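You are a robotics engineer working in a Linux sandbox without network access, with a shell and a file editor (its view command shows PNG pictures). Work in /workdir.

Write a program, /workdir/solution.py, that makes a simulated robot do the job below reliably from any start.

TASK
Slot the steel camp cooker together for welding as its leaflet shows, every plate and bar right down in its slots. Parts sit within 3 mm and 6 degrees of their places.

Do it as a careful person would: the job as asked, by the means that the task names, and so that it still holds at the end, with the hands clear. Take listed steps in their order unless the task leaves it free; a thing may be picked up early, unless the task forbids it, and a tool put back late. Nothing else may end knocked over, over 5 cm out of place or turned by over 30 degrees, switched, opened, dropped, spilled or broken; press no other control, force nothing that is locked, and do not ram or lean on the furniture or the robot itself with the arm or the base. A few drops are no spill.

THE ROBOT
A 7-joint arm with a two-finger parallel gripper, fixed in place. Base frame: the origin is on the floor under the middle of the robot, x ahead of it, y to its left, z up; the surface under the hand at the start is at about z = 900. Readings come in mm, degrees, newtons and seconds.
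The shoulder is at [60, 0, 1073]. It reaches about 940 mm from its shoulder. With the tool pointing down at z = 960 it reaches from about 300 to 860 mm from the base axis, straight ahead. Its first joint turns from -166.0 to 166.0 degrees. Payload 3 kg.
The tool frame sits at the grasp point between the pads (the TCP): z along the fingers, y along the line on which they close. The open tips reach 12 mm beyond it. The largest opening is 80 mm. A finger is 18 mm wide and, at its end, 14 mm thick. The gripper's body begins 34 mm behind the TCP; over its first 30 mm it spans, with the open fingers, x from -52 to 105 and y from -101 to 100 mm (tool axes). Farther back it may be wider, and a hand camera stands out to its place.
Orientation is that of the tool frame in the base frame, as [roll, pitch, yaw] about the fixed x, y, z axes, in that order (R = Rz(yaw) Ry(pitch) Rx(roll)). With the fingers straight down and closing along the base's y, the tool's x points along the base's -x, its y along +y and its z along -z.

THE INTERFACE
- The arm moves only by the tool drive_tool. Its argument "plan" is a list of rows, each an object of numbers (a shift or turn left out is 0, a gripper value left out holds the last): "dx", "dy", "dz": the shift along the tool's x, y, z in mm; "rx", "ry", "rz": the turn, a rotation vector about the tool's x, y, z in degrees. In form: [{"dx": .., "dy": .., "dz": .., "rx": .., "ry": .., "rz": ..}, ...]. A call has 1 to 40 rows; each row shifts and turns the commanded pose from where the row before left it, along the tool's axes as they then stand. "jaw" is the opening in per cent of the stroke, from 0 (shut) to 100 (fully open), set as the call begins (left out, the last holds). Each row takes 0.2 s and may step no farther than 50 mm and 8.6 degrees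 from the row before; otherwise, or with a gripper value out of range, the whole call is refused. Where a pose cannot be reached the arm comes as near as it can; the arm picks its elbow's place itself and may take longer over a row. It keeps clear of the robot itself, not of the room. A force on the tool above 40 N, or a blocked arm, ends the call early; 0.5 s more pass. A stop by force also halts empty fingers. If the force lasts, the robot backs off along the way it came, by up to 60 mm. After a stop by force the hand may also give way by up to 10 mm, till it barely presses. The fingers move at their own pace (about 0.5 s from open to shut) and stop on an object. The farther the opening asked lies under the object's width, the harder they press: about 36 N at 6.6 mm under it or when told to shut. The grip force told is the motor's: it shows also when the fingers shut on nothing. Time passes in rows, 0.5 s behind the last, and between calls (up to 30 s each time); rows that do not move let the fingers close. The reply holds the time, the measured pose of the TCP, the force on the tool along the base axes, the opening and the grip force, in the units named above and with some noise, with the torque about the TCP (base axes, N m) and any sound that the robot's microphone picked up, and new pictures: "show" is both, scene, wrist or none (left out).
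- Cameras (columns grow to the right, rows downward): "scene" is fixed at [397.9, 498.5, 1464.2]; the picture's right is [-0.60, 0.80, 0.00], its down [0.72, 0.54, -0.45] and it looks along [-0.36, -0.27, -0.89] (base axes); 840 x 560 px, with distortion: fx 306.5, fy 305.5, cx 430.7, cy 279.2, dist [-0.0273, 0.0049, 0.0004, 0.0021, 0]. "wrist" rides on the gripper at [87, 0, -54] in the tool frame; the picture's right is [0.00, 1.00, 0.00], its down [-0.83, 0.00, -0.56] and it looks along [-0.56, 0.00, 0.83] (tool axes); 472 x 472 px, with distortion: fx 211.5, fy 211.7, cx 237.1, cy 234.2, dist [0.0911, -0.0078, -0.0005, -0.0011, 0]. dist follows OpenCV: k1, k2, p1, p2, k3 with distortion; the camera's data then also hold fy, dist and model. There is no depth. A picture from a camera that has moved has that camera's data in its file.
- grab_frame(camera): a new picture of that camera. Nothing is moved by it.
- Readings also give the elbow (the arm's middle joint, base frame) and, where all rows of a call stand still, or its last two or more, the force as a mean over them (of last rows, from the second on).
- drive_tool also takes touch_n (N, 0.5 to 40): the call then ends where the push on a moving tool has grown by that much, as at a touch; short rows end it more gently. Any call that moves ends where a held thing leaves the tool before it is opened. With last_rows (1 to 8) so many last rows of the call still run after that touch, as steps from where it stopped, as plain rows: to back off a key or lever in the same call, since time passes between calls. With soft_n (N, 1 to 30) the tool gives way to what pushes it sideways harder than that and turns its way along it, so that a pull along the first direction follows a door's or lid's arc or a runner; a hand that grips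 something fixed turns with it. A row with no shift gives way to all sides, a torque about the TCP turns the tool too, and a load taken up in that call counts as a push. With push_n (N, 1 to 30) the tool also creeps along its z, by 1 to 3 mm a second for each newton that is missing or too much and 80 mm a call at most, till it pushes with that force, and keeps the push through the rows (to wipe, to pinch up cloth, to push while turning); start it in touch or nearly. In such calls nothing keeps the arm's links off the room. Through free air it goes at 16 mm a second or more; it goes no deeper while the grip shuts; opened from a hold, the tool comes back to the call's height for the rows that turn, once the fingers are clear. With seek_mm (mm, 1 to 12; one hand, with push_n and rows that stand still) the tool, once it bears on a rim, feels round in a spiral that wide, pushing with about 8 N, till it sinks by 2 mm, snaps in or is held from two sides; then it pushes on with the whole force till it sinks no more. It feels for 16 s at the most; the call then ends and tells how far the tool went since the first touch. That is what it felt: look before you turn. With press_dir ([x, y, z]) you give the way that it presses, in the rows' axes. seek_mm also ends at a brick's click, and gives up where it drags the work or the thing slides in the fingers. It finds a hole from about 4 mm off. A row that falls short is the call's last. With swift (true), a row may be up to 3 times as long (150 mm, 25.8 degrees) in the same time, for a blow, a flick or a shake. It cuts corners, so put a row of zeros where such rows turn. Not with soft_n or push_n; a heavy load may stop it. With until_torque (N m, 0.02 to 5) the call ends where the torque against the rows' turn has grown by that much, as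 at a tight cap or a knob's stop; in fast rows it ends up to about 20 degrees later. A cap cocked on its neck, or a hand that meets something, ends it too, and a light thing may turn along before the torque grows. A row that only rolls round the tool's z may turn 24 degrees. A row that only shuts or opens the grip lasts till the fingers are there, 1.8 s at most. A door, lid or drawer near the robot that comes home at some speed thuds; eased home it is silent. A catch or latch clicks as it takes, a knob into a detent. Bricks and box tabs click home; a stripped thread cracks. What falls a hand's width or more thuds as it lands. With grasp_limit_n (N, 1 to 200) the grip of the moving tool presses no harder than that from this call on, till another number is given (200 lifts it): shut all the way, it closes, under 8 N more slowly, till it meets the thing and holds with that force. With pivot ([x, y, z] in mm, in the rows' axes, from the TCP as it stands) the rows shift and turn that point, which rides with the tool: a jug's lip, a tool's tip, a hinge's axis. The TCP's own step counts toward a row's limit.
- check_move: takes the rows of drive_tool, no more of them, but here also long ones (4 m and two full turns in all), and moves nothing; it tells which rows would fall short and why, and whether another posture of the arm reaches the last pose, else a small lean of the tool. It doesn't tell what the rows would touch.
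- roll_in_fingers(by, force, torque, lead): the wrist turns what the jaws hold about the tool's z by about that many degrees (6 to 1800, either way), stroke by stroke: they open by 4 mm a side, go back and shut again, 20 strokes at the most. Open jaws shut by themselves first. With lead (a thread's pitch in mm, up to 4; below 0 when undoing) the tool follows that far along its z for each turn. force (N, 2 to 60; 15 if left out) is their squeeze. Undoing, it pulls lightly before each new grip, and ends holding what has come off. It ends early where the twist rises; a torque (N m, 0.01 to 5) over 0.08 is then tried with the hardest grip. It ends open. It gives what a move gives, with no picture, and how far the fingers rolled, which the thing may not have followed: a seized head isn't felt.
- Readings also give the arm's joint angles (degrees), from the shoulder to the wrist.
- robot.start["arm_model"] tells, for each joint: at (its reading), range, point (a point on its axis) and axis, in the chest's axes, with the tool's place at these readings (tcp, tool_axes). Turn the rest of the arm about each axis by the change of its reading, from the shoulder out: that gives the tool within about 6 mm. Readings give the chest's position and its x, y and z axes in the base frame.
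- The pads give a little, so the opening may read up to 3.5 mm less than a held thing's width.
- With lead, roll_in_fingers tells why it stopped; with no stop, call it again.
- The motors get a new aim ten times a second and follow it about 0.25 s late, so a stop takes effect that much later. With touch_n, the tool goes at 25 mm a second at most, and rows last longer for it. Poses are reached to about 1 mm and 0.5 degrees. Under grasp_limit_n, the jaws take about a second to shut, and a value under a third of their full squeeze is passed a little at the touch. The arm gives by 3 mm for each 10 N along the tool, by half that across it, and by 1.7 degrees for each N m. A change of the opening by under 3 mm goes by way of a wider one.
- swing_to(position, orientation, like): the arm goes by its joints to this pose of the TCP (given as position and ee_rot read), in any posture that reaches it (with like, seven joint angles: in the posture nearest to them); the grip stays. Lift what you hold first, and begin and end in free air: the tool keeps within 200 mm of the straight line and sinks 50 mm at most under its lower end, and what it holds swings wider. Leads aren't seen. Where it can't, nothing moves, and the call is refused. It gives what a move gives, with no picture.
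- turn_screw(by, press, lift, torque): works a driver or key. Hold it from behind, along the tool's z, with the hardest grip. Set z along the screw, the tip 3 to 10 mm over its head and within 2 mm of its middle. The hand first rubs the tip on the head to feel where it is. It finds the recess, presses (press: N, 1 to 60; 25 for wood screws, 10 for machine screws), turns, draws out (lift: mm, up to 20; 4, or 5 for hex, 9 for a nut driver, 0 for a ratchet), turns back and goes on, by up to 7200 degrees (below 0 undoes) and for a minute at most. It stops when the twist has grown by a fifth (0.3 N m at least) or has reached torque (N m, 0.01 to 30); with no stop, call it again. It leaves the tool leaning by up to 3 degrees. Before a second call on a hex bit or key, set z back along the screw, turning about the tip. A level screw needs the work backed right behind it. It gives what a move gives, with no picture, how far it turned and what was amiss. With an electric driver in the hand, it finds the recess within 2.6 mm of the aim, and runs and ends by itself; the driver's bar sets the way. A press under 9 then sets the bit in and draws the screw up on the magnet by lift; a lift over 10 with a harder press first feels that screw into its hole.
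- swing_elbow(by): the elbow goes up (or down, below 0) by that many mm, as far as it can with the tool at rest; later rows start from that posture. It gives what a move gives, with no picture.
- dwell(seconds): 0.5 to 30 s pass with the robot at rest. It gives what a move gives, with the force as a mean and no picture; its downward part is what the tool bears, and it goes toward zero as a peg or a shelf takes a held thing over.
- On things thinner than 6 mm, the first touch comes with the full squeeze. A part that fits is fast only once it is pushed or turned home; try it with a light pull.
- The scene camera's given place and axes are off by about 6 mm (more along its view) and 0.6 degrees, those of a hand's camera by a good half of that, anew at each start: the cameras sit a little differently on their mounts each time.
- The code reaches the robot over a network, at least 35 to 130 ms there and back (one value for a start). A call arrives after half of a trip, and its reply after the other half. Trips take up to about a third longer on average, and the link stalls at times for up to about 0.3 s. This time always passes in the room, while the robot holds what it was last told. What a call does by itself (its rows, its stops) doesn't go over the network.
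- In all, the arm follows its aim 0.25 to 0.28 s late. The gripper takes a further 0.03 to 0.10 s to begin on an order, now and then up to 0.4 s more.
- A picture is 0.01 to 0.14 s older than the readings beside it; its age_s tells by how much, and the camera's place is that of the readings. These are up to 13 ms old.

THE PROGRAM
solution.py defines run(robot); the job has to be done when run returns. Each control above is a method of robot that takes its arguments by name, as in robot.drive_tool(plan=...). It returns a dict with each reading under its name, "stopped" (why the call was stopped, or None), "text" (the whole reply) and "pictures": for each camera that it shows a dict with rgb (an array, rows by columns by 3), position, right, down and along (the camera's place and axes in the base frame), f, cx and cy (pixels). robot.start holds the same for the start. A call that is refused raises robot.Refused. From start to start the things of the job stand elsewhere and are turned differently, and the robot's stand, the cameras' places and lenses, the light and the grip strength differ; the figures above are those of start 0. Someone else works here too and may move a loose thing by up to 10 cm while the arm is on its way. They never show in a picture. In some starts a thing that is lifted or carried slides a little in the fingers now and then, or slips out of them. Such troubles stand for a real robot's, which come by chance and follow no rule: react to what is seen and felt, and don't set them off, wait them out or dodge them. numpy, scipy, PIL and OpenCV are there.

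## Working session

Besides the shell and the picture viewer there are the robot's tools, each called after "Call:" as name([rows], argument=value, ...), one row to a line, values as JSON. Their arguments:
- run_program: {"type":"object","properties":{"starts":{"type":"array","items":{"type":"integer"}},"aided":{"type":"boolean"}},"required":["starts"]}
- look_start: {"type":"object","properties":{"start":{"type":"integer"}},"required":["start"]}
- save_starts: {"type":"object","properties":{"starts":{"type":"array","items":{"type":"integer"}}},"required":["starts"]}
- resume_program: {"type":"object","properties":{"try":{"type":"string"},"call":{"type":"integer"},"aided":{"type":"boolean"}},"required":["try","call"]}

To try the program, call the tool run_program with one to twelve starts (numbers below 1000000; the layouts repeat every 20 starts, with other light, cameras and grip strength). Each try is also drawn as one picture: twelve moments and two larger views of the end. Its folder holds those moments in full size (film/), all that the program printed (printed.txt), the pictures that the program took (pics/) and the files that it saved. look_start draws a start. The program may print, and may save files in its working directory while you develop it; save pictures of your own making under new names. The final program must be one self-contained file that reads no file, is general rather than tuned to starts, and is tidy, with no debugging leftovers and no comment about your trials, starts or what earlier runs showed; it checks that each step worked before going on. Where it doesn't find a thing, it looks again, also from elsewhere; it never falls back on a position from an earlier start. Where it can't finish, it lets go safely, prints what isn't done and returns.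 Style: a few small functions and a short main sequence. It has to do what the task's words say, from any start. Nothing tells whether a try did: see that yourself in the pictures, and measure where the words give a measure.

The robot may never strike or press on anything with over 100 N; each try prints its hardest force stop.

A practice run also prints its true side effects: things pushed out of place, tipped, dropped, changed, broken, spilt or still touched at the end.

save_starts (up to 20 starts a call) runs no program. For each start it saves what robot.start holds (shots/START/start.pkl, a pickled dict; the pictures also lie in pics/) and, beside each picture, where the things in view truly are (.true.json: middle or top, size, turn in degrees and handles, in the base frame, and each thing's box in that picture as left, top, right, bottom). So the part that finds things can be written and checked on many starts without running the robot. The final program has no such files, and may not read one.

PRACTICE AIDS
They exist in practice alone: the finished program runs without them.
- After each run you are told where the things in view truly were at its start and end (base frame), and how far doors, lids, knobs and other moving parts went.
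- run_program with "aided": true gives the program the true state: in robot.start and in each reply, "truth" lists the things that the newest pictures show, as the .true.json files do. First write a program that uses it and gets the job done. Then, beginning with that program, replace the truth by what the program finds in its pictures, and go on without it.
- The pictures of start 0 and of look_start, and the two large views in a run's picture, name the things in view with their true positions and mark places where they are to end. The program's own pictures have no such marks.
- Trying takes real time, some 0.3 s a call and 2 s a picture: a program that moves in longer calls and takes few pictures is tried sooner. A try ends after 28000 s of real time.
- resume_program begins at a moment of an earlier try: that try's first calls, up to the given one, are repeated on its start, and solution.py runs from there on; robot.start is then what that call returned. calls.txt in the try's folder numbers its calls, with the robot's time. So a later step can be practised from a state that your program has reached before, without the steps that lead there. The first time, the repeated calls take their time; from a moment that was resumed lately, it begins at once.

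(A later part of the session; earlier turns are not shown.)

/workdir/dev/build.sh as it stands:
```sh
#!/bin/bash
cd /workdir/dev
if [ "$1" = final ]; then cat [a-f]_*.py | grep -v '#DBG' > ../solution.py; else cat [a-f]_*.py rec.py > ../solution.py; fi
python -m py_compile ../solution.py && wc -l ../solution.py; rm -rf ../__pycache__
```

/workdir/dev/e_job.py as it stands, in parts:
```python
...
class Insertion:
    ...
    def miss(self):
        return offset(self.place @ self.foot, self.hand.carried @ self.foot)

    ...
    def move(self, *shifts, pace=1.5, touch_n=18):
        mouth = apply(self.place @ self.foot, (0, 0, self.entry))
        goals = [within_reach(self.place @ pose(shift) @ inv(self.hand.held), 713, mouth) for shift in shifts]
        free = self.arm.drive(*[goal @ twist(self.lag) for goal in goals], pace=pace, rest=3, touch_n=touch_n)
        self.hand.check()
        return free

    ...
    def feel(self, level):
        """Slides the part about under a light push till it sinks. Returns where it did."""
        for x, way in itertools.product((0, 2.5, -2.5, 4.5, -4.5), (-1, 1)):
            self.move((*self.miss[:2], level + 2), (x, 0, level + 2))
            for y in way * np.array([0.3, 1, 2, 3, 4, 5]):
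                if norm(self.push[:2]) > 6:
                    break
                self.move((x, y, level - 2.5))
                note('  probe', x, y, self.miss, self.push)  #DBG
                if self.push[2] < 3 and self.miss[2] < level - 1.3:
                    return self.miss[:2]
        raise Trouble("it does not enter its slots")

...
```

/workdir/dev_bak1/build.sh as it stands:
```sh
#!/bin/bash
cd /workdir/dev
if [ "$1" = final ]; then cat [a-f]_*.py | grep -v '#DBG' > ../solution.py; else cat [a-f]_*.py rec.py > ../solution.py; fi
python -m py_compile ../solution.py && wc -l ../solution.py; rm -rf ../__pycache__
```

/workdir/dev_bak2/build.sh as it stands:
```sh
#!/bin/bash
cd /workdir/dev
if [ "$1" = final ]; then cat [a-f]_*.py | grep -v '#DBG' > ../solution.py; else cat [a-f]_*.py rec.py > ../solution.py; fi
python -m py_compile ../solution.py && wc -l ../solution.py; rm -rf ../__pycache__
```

```bash
cd /workdir/dev; grep probe ../runs/020_start47/notes.txt | awk '{print}' | sed 's/\[/ /g; s/\]/ /g' | awk '{printf "%s %s: %s %s | ", $2,$3,$4,$5; if (NR%6==0) print ""}'; echo; python - <<'E'
import glob,re
n=0;tot=0
for f in sorted(glob.glob('/workdir/runs/0[01][0-9]_*/notes.txt')+glob.glob('/workdir/runs/020_*/notes.txt')):
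    if int(f.split('/')[3][:3])<7: continue
    L=open(f).read().split('\n'); step=None; i=0
    while i<len(L):
        l=L[i]
        if ' call ' in l: step=l.split(' call')[0]
        if l.startswith('  at '): tot+=1
        if l.startswith('  probe'):
            j=i
            while L[j].startswith(('  probe','  STOP')): j+=1
            pr=[x for x in L[i:j] if 'probe' in x]
            print(f.split('/')[3],step,len(pr),L[i-1][:28],'->',pr[-1][:40],L[j][:30]); i=j; n+=1; continue
        i+=1
print(n,tot)
E
```

```text
0 -0.3: -0.68 -1. | 0 -1.0: -0.69 -1.05 | 0 -2.0: -0.92 -1.5 | 0 -3.0: -0.62 -3.54 | 0 -4.0: -0.59 -3.52 | 0 -5.0: -0.33 -4.48 | 
0 0.3: -0.21 0.41 | 0 1.0: -0.21 0.41 | 0 2.0: 0.32 0.6 | 0 3.0: 0.27 1.36 | 0 4.0: -0.33 3.66 | 0 5.0: -0.33 3.66 | 
2.5 -0.3: 1.38 -0.97 | 2.5 -1.0: 1.38 -0.97 | 2.5 -2.0: 1.02 -1.63 | 2.5 -3.0: 1.84 -2.53 | 2.5 -4.0: 2.05 -2.92 | 2.5 -5.0: 1.98 -2.85 | 
2.5 0.3: 2.6 -0.46 | 2.5 1.0: 2.53 -0.5 | 2.5 2.0: 2.52 -0.32 | 2.5 3.0: 2.08 0.29 | 2.5 4.0: 2.11 2.21 | 2.5 5.0: 2.11 2.21 | 
-2.5 -0.3: -4.04 -0.78 | -2.5 -1.0: -3.88 -0.87 | -2.5 -2.0: -3.41 -1.31 | -2.5 -3.0: -3.03 -3.41 | -2.5 -4.0: -3.87 -4.3 | -2.5 -5.0: -3.45 -5.88 | 
-2.5 0.3: -2.64 -0.92 | -2.5 1.0: -2.66 -0.78 | -2.5 2.0: -3.06 0.66 | -2.5 3.0: -3.22 1.43 | -2.5 4.0: -3.04 2.3 | -2.5 5.0: -2.77 3.92 | 
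4.5 -0.3: 3.38 -1.53 | 4.5 -1.0: 3.38 -1.53 | 4.5 -2.0: 3.45 -1.64 | 4.5 -3.0: 3.09 -3.54 | 4.5 -4.0: 2.99 -4.33 | 4.5 -5.0: 3.07 -4.88 | 
4.5 0.3: 3.62 -1.41 | 4.5 1.0: 3.57 -1.45 | 4.5 2.0: 3.55 -1.46 | 4.5 3.0: 3.54 -0.33 | 4.5 4.0: 3.69 0.03 | 4.5 5.0: 3.5 0.62 | 
-4.5 -0.3: -5.36 -1.65 | -4.5 -1.0: -5.36 -1.68 | -4.5 -2.0: -5.36 -1.68 | -4.5 -3.0: -5.35 -3.11 | -4.5 -4.0: -4.38 -4.64 | -4.5 -5.0: -4.12 -5.45 | 
-4.5 0.3: -5.17 -1.07 | -4.5 1.0: -5.17 -1.07 | -4.5 2.0: -5.04 1.51 | -4.5 3.0: -5.08 1.64 | -4.5 4.0: -5.24 1.46 | -4.5 5.0: -5.22 1.96 | 

007_start3 grate 1   at 2 [ 0.03  0.04  8.77  0 ->   probe 0 [-0.45 -0.18  3.57  0.01  0.01   down 2 [-0.37 -0.25  2.17  0
007_start3 side plate 3   at 2 [-0.74 -0.02 12.99 -0 ->   probe -0.6 [ 0.07 -0.61  7.79 -0.19  0   down 2 [ 0.08 -0.6   2.49 -0
007_start3 side plate 3   at 2 [ 0.24  0.07 12.85 -0 ->   probe -0.6 [ 0.86 -0.89  8.04 -0.09 -0   down 2 [ 0.79 -0.81  2.54 -0
007_start3 vent plate 1   at 2 [  0.15  -0.02 102.14 ->   probe 0 [ 0.2   0.6  95.84  0.05 -0.15   down 92 [ 0.06  0.74 92.14  
007_start3 door plate 1   at 2 [  0.36  -0.32 102.81 ->   probe 0 [-0.63  0.75 96.11  0.15  0.3    down 92 [-0.33  0.62 91.31  
007_start3 pot bar 1   at 2 [-0.11 -0.42 17.51 -0 ->   probe 0 [-0.08 -0.46 12.41  0.05 -0.38   down 8 [ 0.76 -0.    8.11  0
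007_start3 pot bar 1   at 2 [-0.06 -0.74 17.92 -0 ->   probe 0 [ 0.83  0.21 12.12 -0.05  0.1    down 8 [ 0.9   0.28  8.02 -0
007_start3 pot bar 1   at 2 [-0.3  -0.85 18.7   0 ->   probe 0 [ 0.33  0.58 12.3  -0.05  0.11   down 8 [ 0.26  0.79  8.   -0
008_start0 grate 1   at 3 [ 0.26 -0.14  9.43 -0 ->   probe 0 [-0.39  0.42  3.13 -0.31 -0.06   down [ 0.47 -0.39  1.17 -0.0
008_start0 first side plate 1   at 3 [-0.64  0.35 14.13  0 ->   probe 0 [-0.55 -0.01  9.43 -0.08  0.45   down [-0.03 -0.25  1.03  0.0
008_start0 second side plate 1   at 2 [-0.02  0.02 15.77 -0 ->   probe 0 [-0.65  0.13  8.67 -0.09  0.15   down [-0.29 -0.06  0.87 -0.1
008_start0 vent plate 1   at 2 [ -0.07  -0.14 105.36 ->   probe 0 [ 0.03 -0.34 95.76  0.09 -0.08   down [ 0.4  -0.93  0.16 -0.2
008_start0 door plate 1   at 2 [  0.65   0.1  105.29 ->   probe 0 [-0.11 -0.07 97.29  0.31 -0.05   down [-0.26  1.11 -0.21 -0.0
008_start0 first pot bar 1   at 7 [-0.66  0.09 20.23 -0 ->   probe 0 [-0.08 -0.62 13.43 -0.1   0.2    down [ 0.3  -0.13  0.43 -0.2
008_start0 second pot bar 1   at 5 [-0.39 -0.12 18.87 -0 ->   probe 0 [-0.36 -0.4  13.97 -0.4   0.35   down [-0.28 -0.75  0.36 -0.5
008_start0 third pot bar 1   at 3 [-0.1   0.12 19.51 -0 ->   probe 0 [ 0.1  -0.92 13.81 -0.3  -0.11   down [-0.45 -0.56  0.71  0. 
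008_start1 grate 1   at 2 [ 0.48  0.1  12.17 -0 ->   probe 0 [-0.6   0.09  4.47 -0.17 -0.17   down [-0.79  0.08 -0.16 -0.0
008_start1 first side plate 1   at 2 [ 0.21 -0.03 15.65  0 ->   probe 0 [ 0.11 -0.23  8.75  0.03 -0.15   down [ 0.12 -0.47  0.35  0.0
008_start1 second side plate 12   at 2 [-0.02  0.05 15.99 -0 ->   probe -3.4 [ 0.33 -2.26 16.    0.31 -0 TROUBLE it does not enter its 
008_start1 second side plate 1   STOP stopped in row 3: the ->   probe 0 [-0.76 -3.8  26.21 -0.86  0.45   down [-0.47 -3.08 26.1  -0.5
008_start1 second side plate 1   STOP stopped in row 5: the ->   probe 0 [-0.6  -4.55 25.68 -0.83  0.49   down [-0.46 -3.07 25.57 -0.5
008_start1 second side plate 12   at 2 [-0.03  0.22 16.26  0 ->   probe -3.4 [-0.22 -1.87 14.36  0.6   0 TROUBLE it does not enter its 
008_start1 second side plate 12   at 2 [ 0.15  0.15 15.33 -0 ->   probe -3.4 [ 0.71 -2.12 14.03  0.52  0 TROUBLE it does not enter its 
008_start11 grate 1   at 2 [-0.13  0.06 12.52  0 ->   probe 0 [ 0.13  0.32  4.32  0.11 -0.09   down [-0.47  0.66  0.1  -0.1
008_start11 first side plate 9   at 2 [-0.13  0.16 16.11  0 ->   probe -1.0 [-0.22 -0.3   8.21  0.31 -0   down [ 0.27 -0.37  0.41  0.2
008_start11 second side plate 1   at 2 [-0.48 -0.21 16.55 -0 ->   probe 0 [-0.02 -0.53  9.05 -0.05 -0.06   down [-0.21 -0.23  0.45 -0.1
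008_start11 vent plate 1   at 2 [  0.22  -0.04 105.26 ->   probe 0 [ 0.07 -0.06 97.47 -0.18  0.16   down [-2.16 -0.73  4.67 -0.2
008_start11 vent plate 1   at 2 [ -0.68   0.2  105.38 ->   probe 0 [-0.07  0.21 97.18  0.1   0.14   down [-0.81 -0.35 53.99 -0.0
008_start11 vent plate 1   at 2 [ -0.22  -0.06 105.11 ->   probe 0 [ 0.23 -0.27 97.51  0.03  0.08   down [ 1.77 -0.09 53.21 -0.2
008_start11 vent plate 1   at 2 [ -0.46  -0.34 105.1  ->   probe 0 [-0.32 -0.39 97.91 -0.15  0.16   down [-1.22 -0.02 51.71  0.2
008_start11 vent plate 1   at 2 [ -0.09   0.28 104.79 ->   probe 0 [-0.29  0.24 97.39  0.12 -0.06   down [-1.27 -0.08 51.39  0.1
008_start6 grate 1   at 2 [ 0.17  0.13 12.21 -0 ->   probe 0 [-0.88  0.3   4.93 -0.17  0.     down [-0.31 -0.03  0.69 -0.2
008_start6 first side plate 3   at 4 [ 0.01 -0.06 17.34  0 ->   probe -1.6 [-0.64 -0.5   8.64  0.52  0   down [-0.44 -0.24  0.64  0.1
008_start6 second side plate 3   at 3 [-0.12 -0.32 14.18  0 ->   probe -1.6 [ 0.55 -0.54  8.38  0.31  0   down [ 0.89 -0.46  0.68 -0.0
008_start6 vent plate 1   at 2 [  0.57  -0.31 104.93 ->   probe 0 [-0.01  0.7  97.83 -0.17  0.03   down [ 0.38  0.04  0.93 -0.0
008_start6 door plate 1   at 5 [ -0.64   0.25 102.67 ->   probe 0 [-0.92  0.27 97.57  0.13  0.31   down [-1.58 -0.13  1.67  0.1
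008_start6 first pot bar 1   at 4 [-0.41  0.11 23.47 -0 ->   probe 0 [ 0.13  0.56 15.27 -0.01  0.01   down [ 0.54  0.65  0.47 -0.2
008_start6 second pot bar 1   at 3 [ 0.19  0.08 20.01 -0 ->   probe 0 [ 0.02 -0.19 14.41 -0.2  -0.14   down [ 0.35 -0.57  0.41 -0.2
008_start6 third pot bar 1   at 2 [ 0.3   0.22 22.15  0 ->   probe 0 [ 0.94 -0.68 15.55  0.1  -0.18   down [ 1.03 -0.51  0.05  0. 
008_start8 grate 1   at 2 [-0.48  0.08 12.03  0 ->   probe 0 [ 0.11 -0.31  4.93  0.12  0.12   down [-0.58 -0.74  0.33 -0.1
008_start8 first side plate 1   at 3 [-0.69 -0.22 13.23 -0 ->   probe 0 [-0.32 -0.55  8.13 -0.21  0.11   down [-0.24 -0.59  0.43 -0.1
008_start8 second side plate 12   at 2 [ 0.    0.24 15.77  0 ->   probe -3.4 [ 0.   -0.95  8.17  0.58  0   down [ 0.22 -0.78  0.36  0.0
008_start8 vent plate 1   at 5 [  0.3   -0.31 103.17 ->   probe 0 [ 0.14 -0.04 97.87 -0.06 -0.03   down [ 1.35  0.48  1.36  0.1
008_start8 door plate 1   at 4 [ -0.44  -0.12 105.87 ->   probe 0 [-0.73  0.   97.27 -0.11  0.01   down [-0.52  0.08  0.77 -0.1
008_start8 first pot bar 1   at 4 [-0.16 -0.16 22.78 -0 ->   probe 0 [ 0.17  0.22 14.28 -0.4   0.19   down [ 0.81 -0.12  0.77 -0.3
008_start8 second pot bar 1   at 2 [ 0.04  0.2  21.53 -0 ->   probe 0 [-0.02 -0.02 14.93 -0.1  -0.11   down [ 0.46 -0.08  0.74 -0. 
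008_start8 third pot bar 1   at 2 [ 0.07  0.11 22.42 -0 ->   probe 0 [ 0.03 -0.38 14.42 -0.1  -0.26   down [-0.14 -0.27  0.72 -0. 
010_start1 first side plate 4   down [-0.14  0.11 11.77  0 ->   probe 0 -3.0 [-0.39 -1.11  8.08  0.52    down [-0.55 -0.99  0.67  0.0
010_start1 second side plate 5   down [-0.23  0.21 11.8   0 ->   probe 0 -4.0 [ 0.19 -0.66  7.4   0.71    down [-0.11 -0.44  0.7   0.0
010_start15 grate 1   down [ 0.47 -0.46  6.49  0 ->   probe 0 -0.3 [ 0.45 -0.53  3.23  0.07    down [ 0.52 -0.79  0.38  0.1
011_start11 first side plate 9   down [ 0.61 -0.45 11.61 -0 ->   probe 0 2.0 [-0.34  0.26  8.51 -0.5  -   down [-1.11  0.16  0.9   0.1
011_start16 first side plate 12   down [ 0.2   0.17 11.67  0 ->   probe 0 5.0 [-0.47  0.55  6.98 -0.8      down [-0.49  0.28  0.87 -0. 
011_start2 first side plate 9   down [-0.83 -0.4  11.62  0 ->   probe 0 2.0 [-0.28  0.57  8.03 -0.8  -   down [-0.35 -0.34  0.42 -0.1
011_start2 second side plate 8   down [ 0.25  0.47 11.64  0 ->   probe 0 1.0 [-0.21  0.22  9.15 -0.7  -   down [-0.38 -0.38  0.65 -0.3
014_start0 first side plate 1   down [ 0.55  0.45 11.58 -0 ->   probe 0 -0.3 [ 0.24 -0.1   8.98 -0.1     down [ 0.61 -0.62  0.98 -0. 
014_start0 second side plate 26   down [-1.06 -0.22 11.01  0 ->   probe -2.5 -4.0 [-0.15 -0.48  8.6   0.   down [ 1.28 -0.2   1.1   0.1
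014_start0 door plate 1   down [ 0.22  0.03 48.01 -0 ->   probe 0 -0.3 [ 0.18 -0.7  46.51 -0.1     down [ 0.1  -0.64  0.81 -0.1
014_start0 second pot bar 1   down [-0.73  0.33  7.75  0 ->   probe 0 -0.3 [ 0.46 -0.71  4.85 -0.5     down [ 0.53  0.27 -0.05 -0.3
014_start13 grate 9   down [-0.1   0.06  5.61 -0 ->   probe 2.5 -1.0 [ 0.67 -0.25  3.51  0.    down [ 0.    0.5   0.49  0. 
015_start13 second side plate 7   down [-0.93 -0.24 11.15 -0 ->   probe 0 0.3 [ 0.55  0.21  8.56 -0.1      down [ 1.07 -0.16  0.16  0.1
015_start24 second side plate 4   down [ 0.49  0.11 11.33 -0 ->   probe 0 -3.0 [-0.49 -0.53  7.73  0.6     down [-0.61 -0.22  0.43  0.1
016_start25 second side plate 1   down [ 0.34  0.04 11.68 -0 ->   probe 0 -0.3 [-0.2   0.18  9.48 -0.2     down [-0.31 -0.2   0.88 -0.3
016_start27 first side plate 7   down [-0.14  0.52 11.7   0 ->   probe 0 0.3 [-0.51  0.2   9.3  -0.1  -   down [-0.32  0.19  1.1  -0.1
016_start29 second side plate 1   down [-0.62 -1.03 11.84  0 ->   probe 0 -0.3 [-0.29 -0.29  9.65  0.6     down [-0.18  0.41  0.74  0.6
016_start30 first side plate 4   down [ 0.29  0.49 11.57  0 ->   probe 0 -3.0 [-0.69 -0.4   8.27  0.5     down [-1.1   0.37  1.67 -0.2
016_start30 second side plate 7   down [-0.43 -0.41 11.47  0 ->   probe 0 0.3 [ 1.07 -0.1   9.77 -0.3  -   down [ 1.49 -0.2   1.17  0. 
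016_start32 first side plate 1   down [ 0.23 -0.51 11.52  0 ->   probe 0 -0.3 [ 0.3   0.4   9.02 -0.1     down [ 0.44  0.4   0.62 -0.1
016_start32 second side plate 4   down [ 0.18 -0.39 11.5   0 ->   probe 0 -3.0 [-0.01 -0.41  8.3   0.5     down [ 0.11  0.1   0.5  -0. 
016_start34 second side plate 7   down [ 0.55  0.7  11.74  0 ->   probe 0 0.3 [-0.1  -0.52  8.84 -0.4  -   down [-0.11 -0.65  0.74 -0.3
016_start38 first side plate 5   down [-0.67  0.07 11.87 -0 ->   probe 0 -4.0 [ 0.65 -0.44  9.97  0.7     down [ 0.89  0.36  1.17  0.2
016_start39 first side plate 1   down [-0.01  1.33 11.98 -0 ->   probe 0 -0.3 [-0.47 -0.25  9.58  0.1     down [-0.88 -0.18  1.09  0.1
016_start44 vent plate 60   down [ 0.15 -0.68 49.28 -0 ->   probe -4.5 5.0 [-6.2   1.37 48.69 -0.2 TROUBLE it does not enter its 
016_start44 vent plate 3   down [-0.48  0.18 99.03 -0 ->   probe 0 -2.0 [ 0.03 -0.82 97.63  0.3     down [-2.32 -0.31 51.54  0.1
016_start44 vent plate 30   down [-2.32 -0.31 51.54  0 ->   probe -2.5 -5.0 [-1.66 -1.74 50.23  0.   down [-1.28 -0.88 50.23  0.1
016_start44 vent plate 20   down [-1.28 -0.88 50.23  0 ->   probe 2.5 1.0 [ 1.34  0.32 48.83 -0.     down [ 0.69  0.79 35.53  0.1
016_start44 vent plate 18   down [ 0.69  0.79 35.53  0 ->   probe 2.5 -5.0 [ 2.1  -1.74 33.93  0.2   down [ 1.86 -1.26 29.93  0.1
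016_start44 vent plate 3   down [ 1.86 -1.26 29.93  0 ->   probe 2.5 -0.3 [ 1.95 -0.58 28.13 -0.    down [ 2.15 -0.66 19.43 -0. 
016_start44 vent plate 1   down [ 2.15 -0.66 19.43 -0 ->   probe 0 -0.3 [ 1.32 -0.1  17.83  0.    TROUBLE it sticks in its slots
016_start44 vent plate 24   down [ 0.21  1.02  9.61  0 ->   probe -2.5 -1.0 [-1.91  0.1   8.31  0.   down [-3.23 -0.34  4.91  0.2
016_start44 vent plate 15   down [-3.23 -0.34  4.91  0 ->   probe -4.5 1.0 [-2.55  1.13  4.52 -0.3 TROUBLE it does not enter its 
016_start44 vent plate 11   down [ 0.59  0.57  7.42  0 ->   probe -2.5 -0.3 [-0.66 -0.59  4.72  0.   down [ 0.18 -0.2   0.92  0.1
018_start40 first side plate 3   down [-0.62 -0.85  9.85 -0 ->   probe 0 -2.0 [-0.4  -1.54  7.85  0.15    down [-0.76 -1.45  3.85  0.2
019_start40 first side plate 12   down [ 0.53 -0.03 10.23  0 ->   probe 0 5.0 [-1.89  1.47  8.05 -0.99     down [-2.85  0.28  1.24 -0.3
020_start40 first side plate 3   down [ 0.12 -0.28 11.56 -0 ->   probe 0 -2.0 [-0.67 -0.25  8.66  0.6     down [-0.96  0.14  0.76  0.2
020_start42 first side plate 3   down [-0.01 -0.76 11.59 -0 ->   probe 0 -2.0 [ 0.28 -0.28  8.49  0.4     down [ 0.47 -0.09  0.59  0.1
020_start43 first side plate 4   down [ 0.53  0.32 11.62 -0 ->   probe 0 -3.0 [-0.61 -1.6   7.82  0.3     down [-1.23 -0.71  1.22  0.3
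020_start47 first side plate 60   down [-1.87  1.01 11.93  0 ->   probe -4.5 5.0 [-5.22  1.96 11.84 -1.  TROUBLE it does not enter its 
020_start53 first side plate 4   down [-0.39  0.21 11.3  -0 ->   probe 0 -3.0 [ 0.45 -0.5   8.71  0.7     down [ 0.53  0.    0.6   0. 
88 285
```

```bash
cd /workdir/dev; python - <<'E'
s=open('e_job.py').read()
old='''        for x, way in itertools.product((0, 2.5, -2.5, 4.5, -4.5), (-1, 1)):
            self.move((*self.miss[:2], level + 2), (x, 0, level + 2))
            for y in way * np.array([0.3, 1, 2, 3, 4, 5]):
'''
new='''        for x, sweep in itertools.product((0, 2.5, -2.5, 4.5, -4.5), (range(0, -6, -1), range(-3, 6))):
            self.move((*self.miss[:2], level + 2), (x, sweep[0], level + 2))
            for y in sweep:
'''
assert old in s; s=s.replace(old,new)
open('e_job.py','w').write(s)
E
./build.sh; rm -rf ../dev_bak3; cp -r ../dev ../dev_bak3
```

```text
1129 ../solution.py
```

Call:
run_program(starts=[28,44,47,48,49,50,51,52,54,55], aided=true)

```text
start 28: the program ran to its end; ended at 747 s after 386 calls; force stops 0; side effects: none; picture: runs/021_start28/film.png
truly, at the start (base frame, mm): cooker base middle [524.0, 536.0, 913.0], turned 41.0 degrees; fire grate middle [413.0, 431.0, 915.0], turned 50.0 degrees; side plate middle [302.0, 585.0, 960.0], turned -45.0 degrees; side plate middle [344.0, 627.0, 960.0], turned -45.0 degrees; door plate middle [387.0, 670.0, 954.0], turned -45.0 degrees; vent plate middle [429.0, 712.0, 954.0], turned -45.0 degrees; pot bar middle [638.0, 369.0, 919.0], turned -45.0 degrees; pot bar middle [673.0, 404.0, 919.0], turned -45.0 degrees; pot bar middle [709.0, 440.0, 919.0], turned -45.0 degrees
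truly, at the end (base frame, mm): cooker base middle [524.0, 536.0, 913.0], turned 41.0 degrees; fire grate middle [524.0, 535.0, 934.0], turned -139.0 degrees; side plate middle [483.0, 500.0, 971.0], turned -48.0 degrees; side plate middle [565.0, 572.0, 971.0], turned -48.0 degrees; door plate middle [561.0, 495.0, 976.0], turned -139.0 degrees; vent plate middle [487.0, 577.0, 976.0], turned -139.0 degrees; pot bar middle [504.0, 558.0, 1024.0], turned -139.0 degrees; pot bar middle [524.0, 536.0, 1024.0], turned -139.0 degrees; pot bar middle [544.0, 513.0, 1024.0], turned -139.0 degrees; cooker leaflet middle [770.0, 777.0, 1220.0], turned -45.0 degrees; ear defenders middle [827.0, 615.0, 941.0], turned 45.0 degrees
vent plate: the arm cannot get there: it found no way there; nothing moved
vent plate: the arm cannot get there: it found no way there; nothing moved
vent plate: the arm cannot get there: it found no way there; nothing moved
The cooker is slotted together.

start 44: the program ran to its end; ended at 658 s after 326 calls; force stops 0; side effects: none; picture: runs/021_start44/film.png
truly, at the start (base frame, mm): cooker base middle [500.0, 440.0, 913.0], turned 50.0 degrees; fire grate middle [370.0, 218.0, 915.0], turned 65.0 degrees; side plate middle [231.0, 443.0, 960.0], turned -45.0 degrees; side plate middle [274.0, 486.0, 960.0], turned -45.0 degrees; door plate middle [316.0, 528.0, 954.0], turned -45.0 degrees; vent plate middle [359.0, 571.0, 954.0], turned -45.0 degrees; pot bar middle [567.0, 228.0, 919.0], turned -45.0 degrees; pot bar middle [603.0, 263.0, 919.0], turned -45.0 degrees; pot bar middle [638.0, 298.0, 919.0], turned -45.0 degrees; burnt brush block middle [638.0, 8.0, 914.0], turned -45.0 degrees; knurled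 lock nut middle [726.0, 97.0, 1021.0], turned -45.0 degrees; new grinding disc middle [726.0, 97.0, 1011.0], turned -45.0 degrees; clogged dust filter middle [680.0, -34.0, 914.0], turned -45.0 degrees
truly, at the end (base frame, mm): cooker base middle [500.0, 440.0, 913.0], turned 50.0 degrees; fire grate middle [500.0, 441.0, 934.0], turned -129.0 degrees; side plate middle [535.0, 483.0, 971.0], turned -39.0 degrees; side plate middle [465.0, 398.0, 971.0], turned -39.0 degrees; door plate middle [457.0, 476.0, 976.0], turned 51.0 degrees; vent plate middle [542.0, 406.0, 976.0], turned -129.0 degrees; pot bar middle [523.0, 421.0, 1024.0], turned -129.0 degrees; pot bar middle [500.0, 441.0, 1024.0], turned -129.0 degrees; pot bar middle [476.0, 459.0, 1024.0], turned -129.0 degrees; cooker leaflet middle [699.0, 635.0, 1220.0], turned -45.0 degrees; ear defenders middle [757.0, 474.0, 941.0], turned 45.0 degrees
The cooker is slotted together.

start 47: the program ran to its end; ended at 732 s after 384 calls; force stops 0; side effects: none; picture: runs/021_start47/film.png
truly, at the start (base frame, mm): cooker base middle [433.0, 373.0, 913.0], turned -52.0 degrees; fire grate middle [447.0, 150.0, 915.0], turned -36.0 degrees; side plate middle [231.0, 443.0, 960.0], turned -45.0 degrees; side plate middle [274.0, 486.0, 960.0], turned -45.0 degrees; door plate middle [316.0, 528.0, 954.0], turned -45.0 degrees; vent plate middle [359.0, 571.0, 954.0], turned -45.0 degrees; pot bar middle [567.0, 228.0, 919.0], turned -45.0 degrees; pot bar middle [603.0, 263.0, 919.0], turned -45.0 degrees; pot bar middle [638.0, 298.0, 919.0], turned -45.0 degrees; knurled lock nut middle [726.0, 97.0, 1021.0], turned -45.0 degrees; new grinding disc middle [726.0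, 97.0, 1011.0], turned -45.0 degrees; burnt brush block middle [638.0, 8.0, 914.0], turned -45.0 degrees; clogged dust filter middle [680.0, -34.0, 914.0], turned -45.0 degrees; cover knob middle [870.0, -47.0, 1002.0], turned -45.0 degrees; service cover middle [870.0, -47.0, 982.0], turned -45.0 degrees
truly, at the end (base frame, mm): cooker base middle [433.0, 373.0, 913.0], turned -52.0 degrees; fire grate middle [432.0, 373.0, 934.0], turned 128.0 degrees; side plate middle [399.0, 416.0, 971.0], turned -142.0 degrees; side plate middle [467.0, 330.0, 971.0], turned -142.0 degrees; door plate middle [389.0, 339.0, 976.0], turned -52.0 degrees; vent plate middle [476.0, 407.0, 976.0], turned -52.0 degrees; pot bar middle [456.0, 392.0, 1024.0], turned -52.0 degrees; pot bar middle [433.0, 373.0, 1024.0], turned -52.0 degrees; pot bar middle [409.0, 355.0, 1024.0], turned -52.0 degrees; cooker leaflet middle [699.0, 635.0, 1220.0], turned -45.0 degrees; ear defenders middle [757.0, 474.0, 941.0], turned 45.0 degrees
truly, parts that move: left workbench drawer slides from 0 (shut) to 415 (open) mm: 0 at the start, 0 to 0 on the way, 0 at the end
first pot bar: it is not in the fingers
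The cooker is slotted together.

start 48: the program ran to its end; ended at 414 s after 195 calls; force stops 0; side effects: none; picture: runs/021_start48/film.png
truly, at the start (base frame, mm): cooker base middle [524.0, 536.0, 913.0], turned 41.0 degrees; fire grate middle [414.0, 431.0, 915.0], turned 50.0 degrees; side plate middle [302.0, 585.0, 960.0], turned -45.0 degrees; side plate middle [344.0, 627.0, 960.0], turned -45.0 degrees; door plate middle [387.0, 670.0, 954.0], turned -45.0 degrees; vent plate middle [429.0, 712.0, 954.0], turned -45.0 degrees; pot bar middle [638.0, 369.0, 919.0], turned -45.0 degrees; pot bar middle [673.0, 404.0, 919.0], turned -45.0 degrees; pot bar middle [709.0, 440.0, 919.0], turned -45.0 degrees
truly, at the end (base frame, mm): cooker base middle [524.0, 536.0, 913.0], turned 41.0 degrees; fire grate middle [561.0, 469.0, 927.0], turned -57.0 degrees; side plate middle [302.0, 585.0, 960.0], turned -45.0 degrees; side plate middle [344.0, 627.0, 960.0], turned -45.0 degrees; door plate middle [387.0, 670.0, 954.0], turned -45.0 degrees; vent plate middle [429.0, 712.0, 954.0], turned -45.0 degrees; pot bar middle [638.0, 369.0, 919.0], turned -45.0 degrees; pot bar middle [673.0, 404.0, 919.0], turned -45.0 degrees; pot bar middle [709.0, 440.0, 919.0], turned -45.0 degrees; cooker leaflet middle [770.0, 777.0, 1220.0], turned -45.0 degrees
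grate: the arm was stopped on its way
grate: it is not to be seen where it can be picked up
grate: it is not to be seen where it can be picked up
grate: it is not to be seen where it can be picked up
grate: it is not to be seen where it can be picked up
grate: it is not to be seen where it can be picked up
grate: it is not to be seen where it can be picked up
grate: it is not to be seen where it can be picked up
Stopped because the grate could not be put in. Not done: grate, first side plate, second side plate, vent plate, door plate, first pot bar, second pot bar, third pot bar.

start 49: the program ran to its end; ended at 676 s after 338 calls; force stops 0; side effects: none; picture: runs/021_start49/film.png
truly, at the start (base frame, mm): cooker base middle [453.0, 386.0, 913.0], turned -52.0 degrees; fire grate middle [493.0, 135.0, 915.0], turned 110.0 degrees; side plate middle [231.0, 443.0, 960.0], turned -45.0 degrees; side plate middle [274.0, 486.0, 960.0], turned -45.0 degrees; door plate middle [316.0, 528.0, 954.0], turned -45.0 degrees; vent plate middle [359.0, 571.0, 954.0], turned -45.0 degrees; pot bar middle [567.0, 228.0, 919.0], turned -45.0 degrees; pot bar middle [603.0, 263.0, 919.0], turned -45.0 degrees; pot bar middle [638.0, 298.0, 919.0], turned -45.0 degrees; knurled lock nut middle [726.0, 97.0, 1021.0], turned -45.0 degrees; new grinding disc middle [726.0, 97.0, 1011.0], turned -45.0 degrees
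truly, at the end (base frame, mm): cooker base middle [453.0, 386.0, 913.0], turned -52.0 degrees; fire grate middle [453.0, 385.0, 934.0], turned -53.0 degrees; side plate middle [419.0, 429.0, 971.0], turned -142.0 degrees; side plate middle [486.0, 342.0, 971.0], turned -142.0 degrees; door plate middle [409.0, 352.0, 976.0], turned -53.0 degrees; vent plate middle [496.0, 420.0, 976.0], turned -53.0 degrees; pot bar middle [476.0, 404.0, 1024.0], turned -53.0 degrees; pot bar middle [453.0, 385.0, 1024.0], turned -53.0 degrees; pot bar middle [429.0, 367.0, 1024.0], turned -52.0 degrees; cooker leaflet middle [713.0, 629.0, 1220.0], turned -45.0 degrees; ear defenders middle [757.0, 474.0, 941.0], turned 45.0 degrees; new grinding disc middle [726.0, 97.0, 1011.0], turned -45.0 degrees
The cooker is slotted together.

start 50: the program ran to its end; ended at 712 s after 323 calls; force stops 0; side effects: none; picture: runs/021_start50/film.png
truly, at the start (base frame, mm): cooker base middle [404.0, 325.0, 913.0], turned -37.0 degrees; fire grate middle [538.0, 76.0, 915.0], turned 93.0 degrees; side plate middle [231.0, 443.0, 960.0], turned -45.0 degrees; side plate middle [274.0, 486.0, 960.0], turned -45.0 degrees; door plate middle [316.0, 528.0, 954.0], turned -45.0 degrees; vent plate middle [359.0, 571.0, 954.0], turned -45.0 degrees; pot bar middle [567.0, 228.0, 919.0], turned -45.0 degrees; pot bar middle [603.0, 263.0, 919.0], turned -45.0 degrees; pot bar middle [638.0, 298.0, 919.0], turned -45.0 degrees
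truly, at the end (base frame, mm): cooker base middle [404.0, 325.0, 913.0], turned -37.0 degrees; fire grate middle [404.0, 325.0, 934.0], turned -38.0 degrees; side plate middle [361.0, 359.0, 971.0], turned -128.0 degrees; side plate middle [448.0, 292.0, 971.0], turned -128.0 degrees; door plate middle [277.0, 494.0, 936.0], turned -45.0 degrees; vent plate middle [438.0, 369.0, 976.0], turned -38.0 degrees; pot bar middle [567.0, 228.0, 919.0], turned -45.0 degrees; pot bar middle [603.0, 263.0, 919.0], turned -45.0 degrees; pot bar middle [638.0, 298.0, 919.0], turned -45.0 degrees
door plate: the arm was stopped on its way
door plate: it is not to be seen where it can be picked up
door plate: it is not to be seen where it can be picked up
door plate: it is not to be seen where it can be picked up
door plate: it is not to be seen where it can be picked up
door plate: it is not to be seen where it can be picked up
door plate: it is not to be seen where it can be picked up
door plate: it is not to be seen where it can be picked up
Stopped because the door plate could not be put in. Not done: door plate, first pot bar, second pot bar, third pot bar.

start 51: the program ran to its end; ended at 640 s after 324 calls; force stops 0; side effects: none; picture: runs/021_start51/film.png
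truly, at the start (base frame, mm): cooker base middle [663.0, 96.0, 913.0], turned -11.0 degrees; fire grate middle [592.0, -169.0, 915.0], turned -157.0 degrees; side plate middle [627.0, 300.0, 960.0], turned -90.0 degrees; side plate middle [687.0, 300.0, 960.0], turned -90.0 degrees; door plate middle [747.0, 300.0, 954.0], turned -90.0 degrees; vent plate middle [807.0, 300.0, 954.0], turned -90.0 degrees; pot bar middle [712.0, -90.0, 919.0], turned -90.0 degrees; pot bar middle [762.0, -90.0, 919.0], turned -90.0 degrees; pot bar middle [812.0, -90.0, 919.0], turned -90.0 degrees
truly, at the end (base frame, mm): cooker base middle [663.0, 96.0, 913.0], turned -11.0 degrees; fire grate middle [663.0, 96.0, 934.0], turned 169.0 degrees; side plate middle [609.0, 106.0, 971.0], turned -100.0 degrees; side plate middle [717.0, 86.0, 971.0], turned -100.0 degrees; door plate middle [653.0, 42.0, 976.0], turned 169.0 degrees; vent plate middle [673.0, 150.0, 976.0], turned -11.0 degrees; pot bar middle [669.0, 125.0, 1024.0], turned 169.0 degrees; pot bar middle [663.0, 96.0, 1024.0], turned 169.0 degrees; pot bar middle [658.0, 67.0, 1024.0], turned 169.0 degrees; cooker leaflet middle [1094.0, 105.0, 1220.0], turned -90.0 degrees; knurled lock nut middle [732.0, -295.0, 1021.0], turned -90.0 degrees; new grinding disc middle [732.0, -295.0, 1011.0], turned -90.0 degrees; ear defenders middle [1020.0, -50.0, 941.0], turned 0.0 degrees
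The cooker is slotted together.

start 52: the program ran to its end; ended at 668 s after 350 calls; force stops 0; side effects: none; picture: runs/021_start52/film.png
truly, at the start (base frame, mm): cooker base middle [359.0, 436.0, 913.0], turned -45.0 degrees; fire grate middle [429.0, 219.0, 915.0], turned 62.0 degrees; side plate middle [161.0, 514.0, 960.0], turned -45.0 degrees; side plate middle [203.0, 556.0, 960.0], turned -45.0 degrees; door plate middle [245.0, 599.0, 954.0], turned -45.0 degrees; vent plate middle [288.0, 641.0, 954.0], turned -45.0 degrees; pot bar middle [496.0, 298.0, 919.0], turned -45.0 degrees; pot bar middle [532.0, 334.0, 919.0], turned -45.0 degrees; pot bar middle [567.0, 369.0, 919.0], turned -45.0 degrees
truly, at the end (base frame, mm): cooker base middle [358.0, 436.0, 913.0], turned -45.0 degrees; fire grate middle [358.0, 436.0, 934.0], turned 135.0 degrees; side plate middle [319.0, 475.0, 971.0], turned -135.0 degrees; side plate middle [397.0, 397.0, 971.0], turned -135.0 degrees; door plate middle [319.0, 398.0, 976.0], turned -45.0 degrees; vent plate middle [397.0, 475.0, 976.0], turned -45.0 degrees; pot bar middle [379.0, 457.0, 1024.0], turned -45.0 degrees; pot bar middle [358.0, 436.0, 1024.0], turned -45.0 degrees; pot bar middle [337.0, 415.0, 1024.0], turned -45.0 degrees; cooker leaflet middle [628.0, 706.0, 1220.0], turned -45.0 degrees; ear defenders middle [686.0, 544.0, 941.0], turned 45.0 degrees; knurled lock nut middle [655.0, 168.0, 1021.0], turned -45.0 degrees; new grinding disc middle [655.0, 168.0, 1011.0], turned -45.0 degrees
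The cooker is slotted together.

start 54: the program ran to its end; ended at 620 s after 317 calls; force stops 0; side effects: none; picture: runs/021_start54/film.png
truly, at the start (base frame, mm): cooker base middle [452.0, 363.0, 913.0], turned -42.0 degrees; fire grate middle [558.0, 152.0, 915.0], turned -169.0 degrees; side plate middle [267.0, 479.0, 960.0], turned -45.0 degrees; side plate middle [309.0, 521.0, 960.0], turned -45.0 degrees; door plate middle [352.0, 563.0, 954.0], turned -45.0 degrees; vent plate middle [394.0, 606.0, 954.0], turned -45.0 degrees; pot bar middle [603.0, 263.0, 919.0], turned -45.0 degrees; pot bar middle [638.0, 298.0, 919.0], turned -45.0 degrees; pot bar middle [673.0, 334.0, 919.0], turned -45.0 degrees; burnt brush block middle [673.0, 44.0, 914.0], turned -45.0 degrees; clogged dust filter middle [716.0, 1.0, 914.0], turned -45.0 degrees; knurled lock nut middle [762.0, 132.0, 1021.0], turned -45.0 degrees; new grinding disc middle [762.0, 132.0, 1011.0], turned -45.0 degrees
truly, at the end (base frame, mm): cooker base middle [452.0, 363.0, 913.0], turned -42.0 degrees; fire grate middle [453.0, 364.0, 934.0], turned 138.0 degrees; side plate middle [412.0, 400.0, 971.0], turned -132.0 degrees; side plate middle [493.0, 326.0, 971.0], turned -132.0 degrees; door plate middle [416.0, 322.0, 976.0], turned -42.0 degrees; vent plate middle [489.0, 404.0, 976.0], turned -42.0 degrees; pot bar middle [472.0, 385.0, 1024.0], turned -42.0 degrees; pot bar middle [452.0, 363.0, 1024.0], turned -42.0 degrees; pot bar middle [433.0, 341.0, 1024.0], turned -42.0 degrees; cooker leaflet middle [767.0, 644.0, 1220.0], turned -46.0 degrees; knurled lock nut middle [762.0, 132.0, 1021.0], turned -45.0 degrees; new grinding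 disc middle [762.0, 132.0, 1011.0], turned -45.0 degrees; ear defenders middle [792.0, 509.0, 941.0], turned 45.0 degrees
The cooker is slotted together.

start 55: the program ran to its end; ended at 630 s after 326 calls; force stops 0; side effects: none; picture: runs/021_start55/film.png
truly, at the start (base frame, mm): cooker base middle [538.0, 463.0, 913.0], turned -51.0 degrees; fire grate middle [640.0, 138.0, 915.0], turned 175.0 degrees; side plate middle [302.0, 514.0, 960.0], turned -45.0 degrees; side plate middle [344.0, 556.0, 960.0], turned -45.0 degrees; door plate middle [387.0, 599.0, 954.0], turned -45.0 degrees; vent plate middle [429.0, 641.0, 954.0], turned -45.0 degrees; pot bar middle [638.0, 298.0, 919.0], turned -45.0 degrees; pot bar middle [673.0, 334.0, 919.0], turned -45.0 degrees; pot bar middle [709.0, 369.0, 919.0], turned -45.0 degrees; knurled lock nut middle [797.0, 167.0, 1021.0], turned -45.0 degrees; new grinding disc middle [797.0, 167.0, 1011.0], turned -45.0 degrees; burnt brush block middle [709.0, 79.0, 914.0], turned -45.0 degrees
truly, at the end (base frame, mm): cooker base middle [538.0, 463.0, 913.0], turned -51.0 degrees; fire grate middle [538.0, 463.0, 934.0], turned -50.0 degrees; side plate middle [503.0, 505.0, 971.0], turned -141.0 degrees; side plate middle [573.0, 420.0, 971.0], turned -141.0 degrees; door plate middle [495.0, 428.0, 976.0], turned -51.0 degrees; vent plate middle [580.0, 498.0, 976.0], turned -51.0 degrees; pot bar middle [561.0, 482.0, 1024.0], turned -51.0 degrees; pot bar middle [538.0, 462.0, 1024.0], turned -51.0 degrees; pot bar middle [515.0, 444.0, 1024.0], turned -51.0 degrees; cooker leaflet middle [822.0, 651.0, 1220.0], turned -45.0 degrees; ear defenders middle [827.0, 544.0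, 941.0], turned 45.0 degrees; knurled lock nut middle [797.0, 167.0, 1021.0], turned -45.0 degrees; new grinding disc middle [797.0, 167.0, 1011.0], turned -45.0 degrees
The cooker is slotted together.
```

```bash
cd /workdir/dev; grep -A22 "^vent" ../runs/021_start28/notes.txt | cut -c1-170; echo; grep -A22 "^grate" ../runs/021_start48/notes.txt | cut -c1-250;  echo; grep -A14 "^door" ../runs/021_start50/notes.txt | cut -c1-250
```

```text
vent plate call 140 t 265.6
 plan 5.27430899129798 [  0.   0. -16. 180. -20.   0.]
 pick fit [ 428.95  711.75 1004.7    -0.06   -0.04  134.91] 0.75
 pick fit [ 429.12  711.61 1004.66   -0.16   -0.04  134.89] 0.8
 pick fit [ 428.57  711.55 1004.65   -0.25   -0.03  134.93] 0.91
 closed [ 0.02  0.06 -0.25  0.06 -0.03  0.02] [-0.04  0.34  1.8   0.   -0.02  0.04] 4.2
  split swing
  split swing
TROUBLE the arm cannot get there: it found no way there; nothing moved 153
  split swing
  split swing
TROUBLE the arm cannot get there: it found no way there; nothing moved 155
  split swing
  split swing
TROUBLE the arm cannot get there: it found no way there; nothing moved 157
 in hand [ 0.06  0.34 -1.92 -0.02 -0.01 -0.01] 0.86 true (array([-0.21, -0.56, -0.77]), 1) 4.2 164
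  at 6 [ 0.38  0.01 35.38  0.15 -0.01  0.24] [ 0.   -0.03 -4.59  0.02 -0.02 -0.01]
  STOP stopped in row 32: the force on the tool changed by as much as [428.5 711.  989.2 179.6 -20.  135.2] [ 0.   -0.2  -2.2   0.08  0.07 -0.05]
  down [-0.21  0.31 -1.62 -0.13 -0.01  0.14] [ 0.   -0.17  2.39]
  press [-0.07  0.17 -1.62 -0.22 -0.01  0.2 ] [-0.19 -0.15  7.55]
 let go [ 428.59  711.55 1002.93   -0.19   -0.04  135.13] [-0.01  0.04  2.06 -0.02 -0.04  0.04]
  askew [(0.85, [429.0, 712.0, 1004.0, -0.0, 0.0, 135.0]), (0.84, [429.0, 712.0, 1004.0, -0.0, 0.0, 135.0])]
 found False [ 428.65  712.07 1004.36   -0.25    0.3   134.73]

grate call 38 t 72.4
  askew [(0.94, [414.0, 431.0, 929.0, -0.0, -0.0, 140.0]), (0.52, [410.0, 436.0, 915.0, 1.0, -4.0, 140.0])]
 found False [413.5  430.98 929.34  -0.2   -0.21 139.9 ]
 plan 108.9249971160624 [-12.    0.   -6.6 180.  -20.    0. ]
 pick fit [413.5  430.78 929.49  -0.2   -0.2  139.93] 0.93
 pick fit [413.39 430.61 930.71  -0.27  -0.14 140.03] 0.84
 pick fit [413.51 430.52 930.92  -0.27  -0.09 139.93] 0.81
 closed [-0.16  0.12  0.8  -0.15 -0.19 -0.16] [-0.01 -0.01  0.03  0.01 -0.05  0.02] 62.7
  STOP stopped in row 8: the held thing left the tool; the commanded  [ 421.9  422.  1110.6  179.3  -19.8  140.1] [ 0.7  -0.6  -0.1  -0.01  0.02 -0.03]
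TROUBLE the arm was stopped on its way 69
  askew [(0.19, [420.0, 438.0, 1096.0, -2.0, -4.0, 136.0]), (0.15, [413.0, 422.0, 1119.0, -2.0, -3.0, 137.0])]
  stray [(np.float64(0.39), False, [569.0, 470.0, 931.0, 0.0, -0.0, 30.0]), (np.float64(0.38), False, [564.0, 467.0, 932.0, -0.0, 0.0, -150.0]), (np.float64(0.38), False, [564.0, 467.0, 931.0, -0.0, 0.0, 29.0]), (np.float64(0.19), False, [517.0, 516.
TROUBLE it is not to be seen where it can be picked up 87
  askew [(0.2, [399.0, 446.0, 1086.0, 1.0, -4.0, 136.0]), (0.17, [403.0, 446.0, 1097.0, 3.0, 1.0, 143.0])]
  stray [(np.float64(0.37), False, [566.0, 465.0, 931.0, -0.0, -0.0, 25.0]), (np.float64(0.37), False, [567.0, 463.0, 931.0, -0.0, -0.0, 25.0]), (np.float64(0.36), False, [565.0, 466.0, 931.0, -0.0, 0.0, -154.0]), (np.float64(0.18), False, [513.0, 52
TROUBLE it is not to be seen where it can be picked up 105
  askew [(0.27, [410.0, 436.0, 1117.0, 1.0, -2.0, 139.0]), (0.23, [424.0, 433.0, 1098.0, 2.0, 0.0, 137.0])]
  stray [(np.float64(0.31), False, [558.0, 465.0, 930.0, 0.0, 0.0, -151.0]), (np.float64(0.29), False, [558.0, 465.0, 930.0, -0.0, -0.0, 29.0])]
TROUBLE it is not to be seen where it can be picked up 123
  askew [(0.17, [414.0, 441.0, 1097.0, 2.0, 4.0, 137.0]), (0.16, [414.0, 419.0, 1113.0, 4.0, 0.0, 137.0])]
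  stray [(np.float64(0.38), False, [564.0, 467.0, 932.0, 0.0, -0.0, 30.0]), (np.float64(0.38), False, [564.0, 467.0, 931.0, 0.0, -0.0, -151.0]), (np.float64(0.35), False, [569.0, 470.0, 931.0, 0.0, -0.0, 30.0]), (np.float64(0.19), False, [517.0, 516.
TROUBLE it is not to be seen where it can be picked up 141
  askew [(0.2, [399.0, 446.0, 1086.0, 1.0, -4.0, 136.0]), (0.19, [418.0, 440.0, 1098.0, 0.0, -0.0, 137.0])]

door plate call 184 t 346.5
 plan 0.16138707163267046 [  0.   0. -24. 180.   0. 180.]
 pick fit [ 317.04  527.63 1003.86   -0.37   -0.04  134.63] 0.88
 pick fit [ 317.28  526.9  1004.06   -0.19   -0.04  134.42] 0.76
 pick fit [ 316.79  527.76 1004.27   -0.1    -0.05  134.39] 0.78
 closed [-0.64 -0.34 -0.13  0.1  -0.16 -0.31] [-0.61 -0.48  0.08 -0.04  0.08  0.07] 3.9
  STOP stopped in row 8: the held thing left the tool; the commanded  [ 317.   527.4 1120.4 -179.6    0.2  -45.5] [ 0.7  -0.9   0.8   0.01 -0.01  0.  ]
TROUBLE the arm was stopped on its way 197
  askew [(0.38, [347.0, 510.0, 1020.0, 7.0, 2.0, 135.0]), (0.33, [353.0, 564.0, 1023.0, 31.0, 2.0, 135.0])]
  stray [(np.float64(0.38), False, [455.0, 330.0, 1004.0, 0.0, 0.0, -38.0]), (np.float64(0.36), False, [454.0, 329.0, 1001.0, 0.0, 0.0, -40.0]), (np.float64(0.36), False, [422.0, 371.0, 1003.0, 0.0, 0.0, 141.0]), (np.float64(0.24), False, [439.0, 337
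TROUBLE it is not to be seen where it can be picked up 215
  askew [(0.36, [270.0, 489.0, 1022.0, -36.0, -0.0, 134.0]), (0.36, [348.0, 533.0, 1035.0, 14.0, 2.0, 135.0])]
  stray []
TROUBLE it is not to be seen where it can be picked up 233
  askew [(0.41, [288.0, 487.0, 1028.0, -28.0, -0.0, 134.0]), (0.39, [354.0, 554.0, 1027.0, 25.0, 1.0, 134.0])]
```

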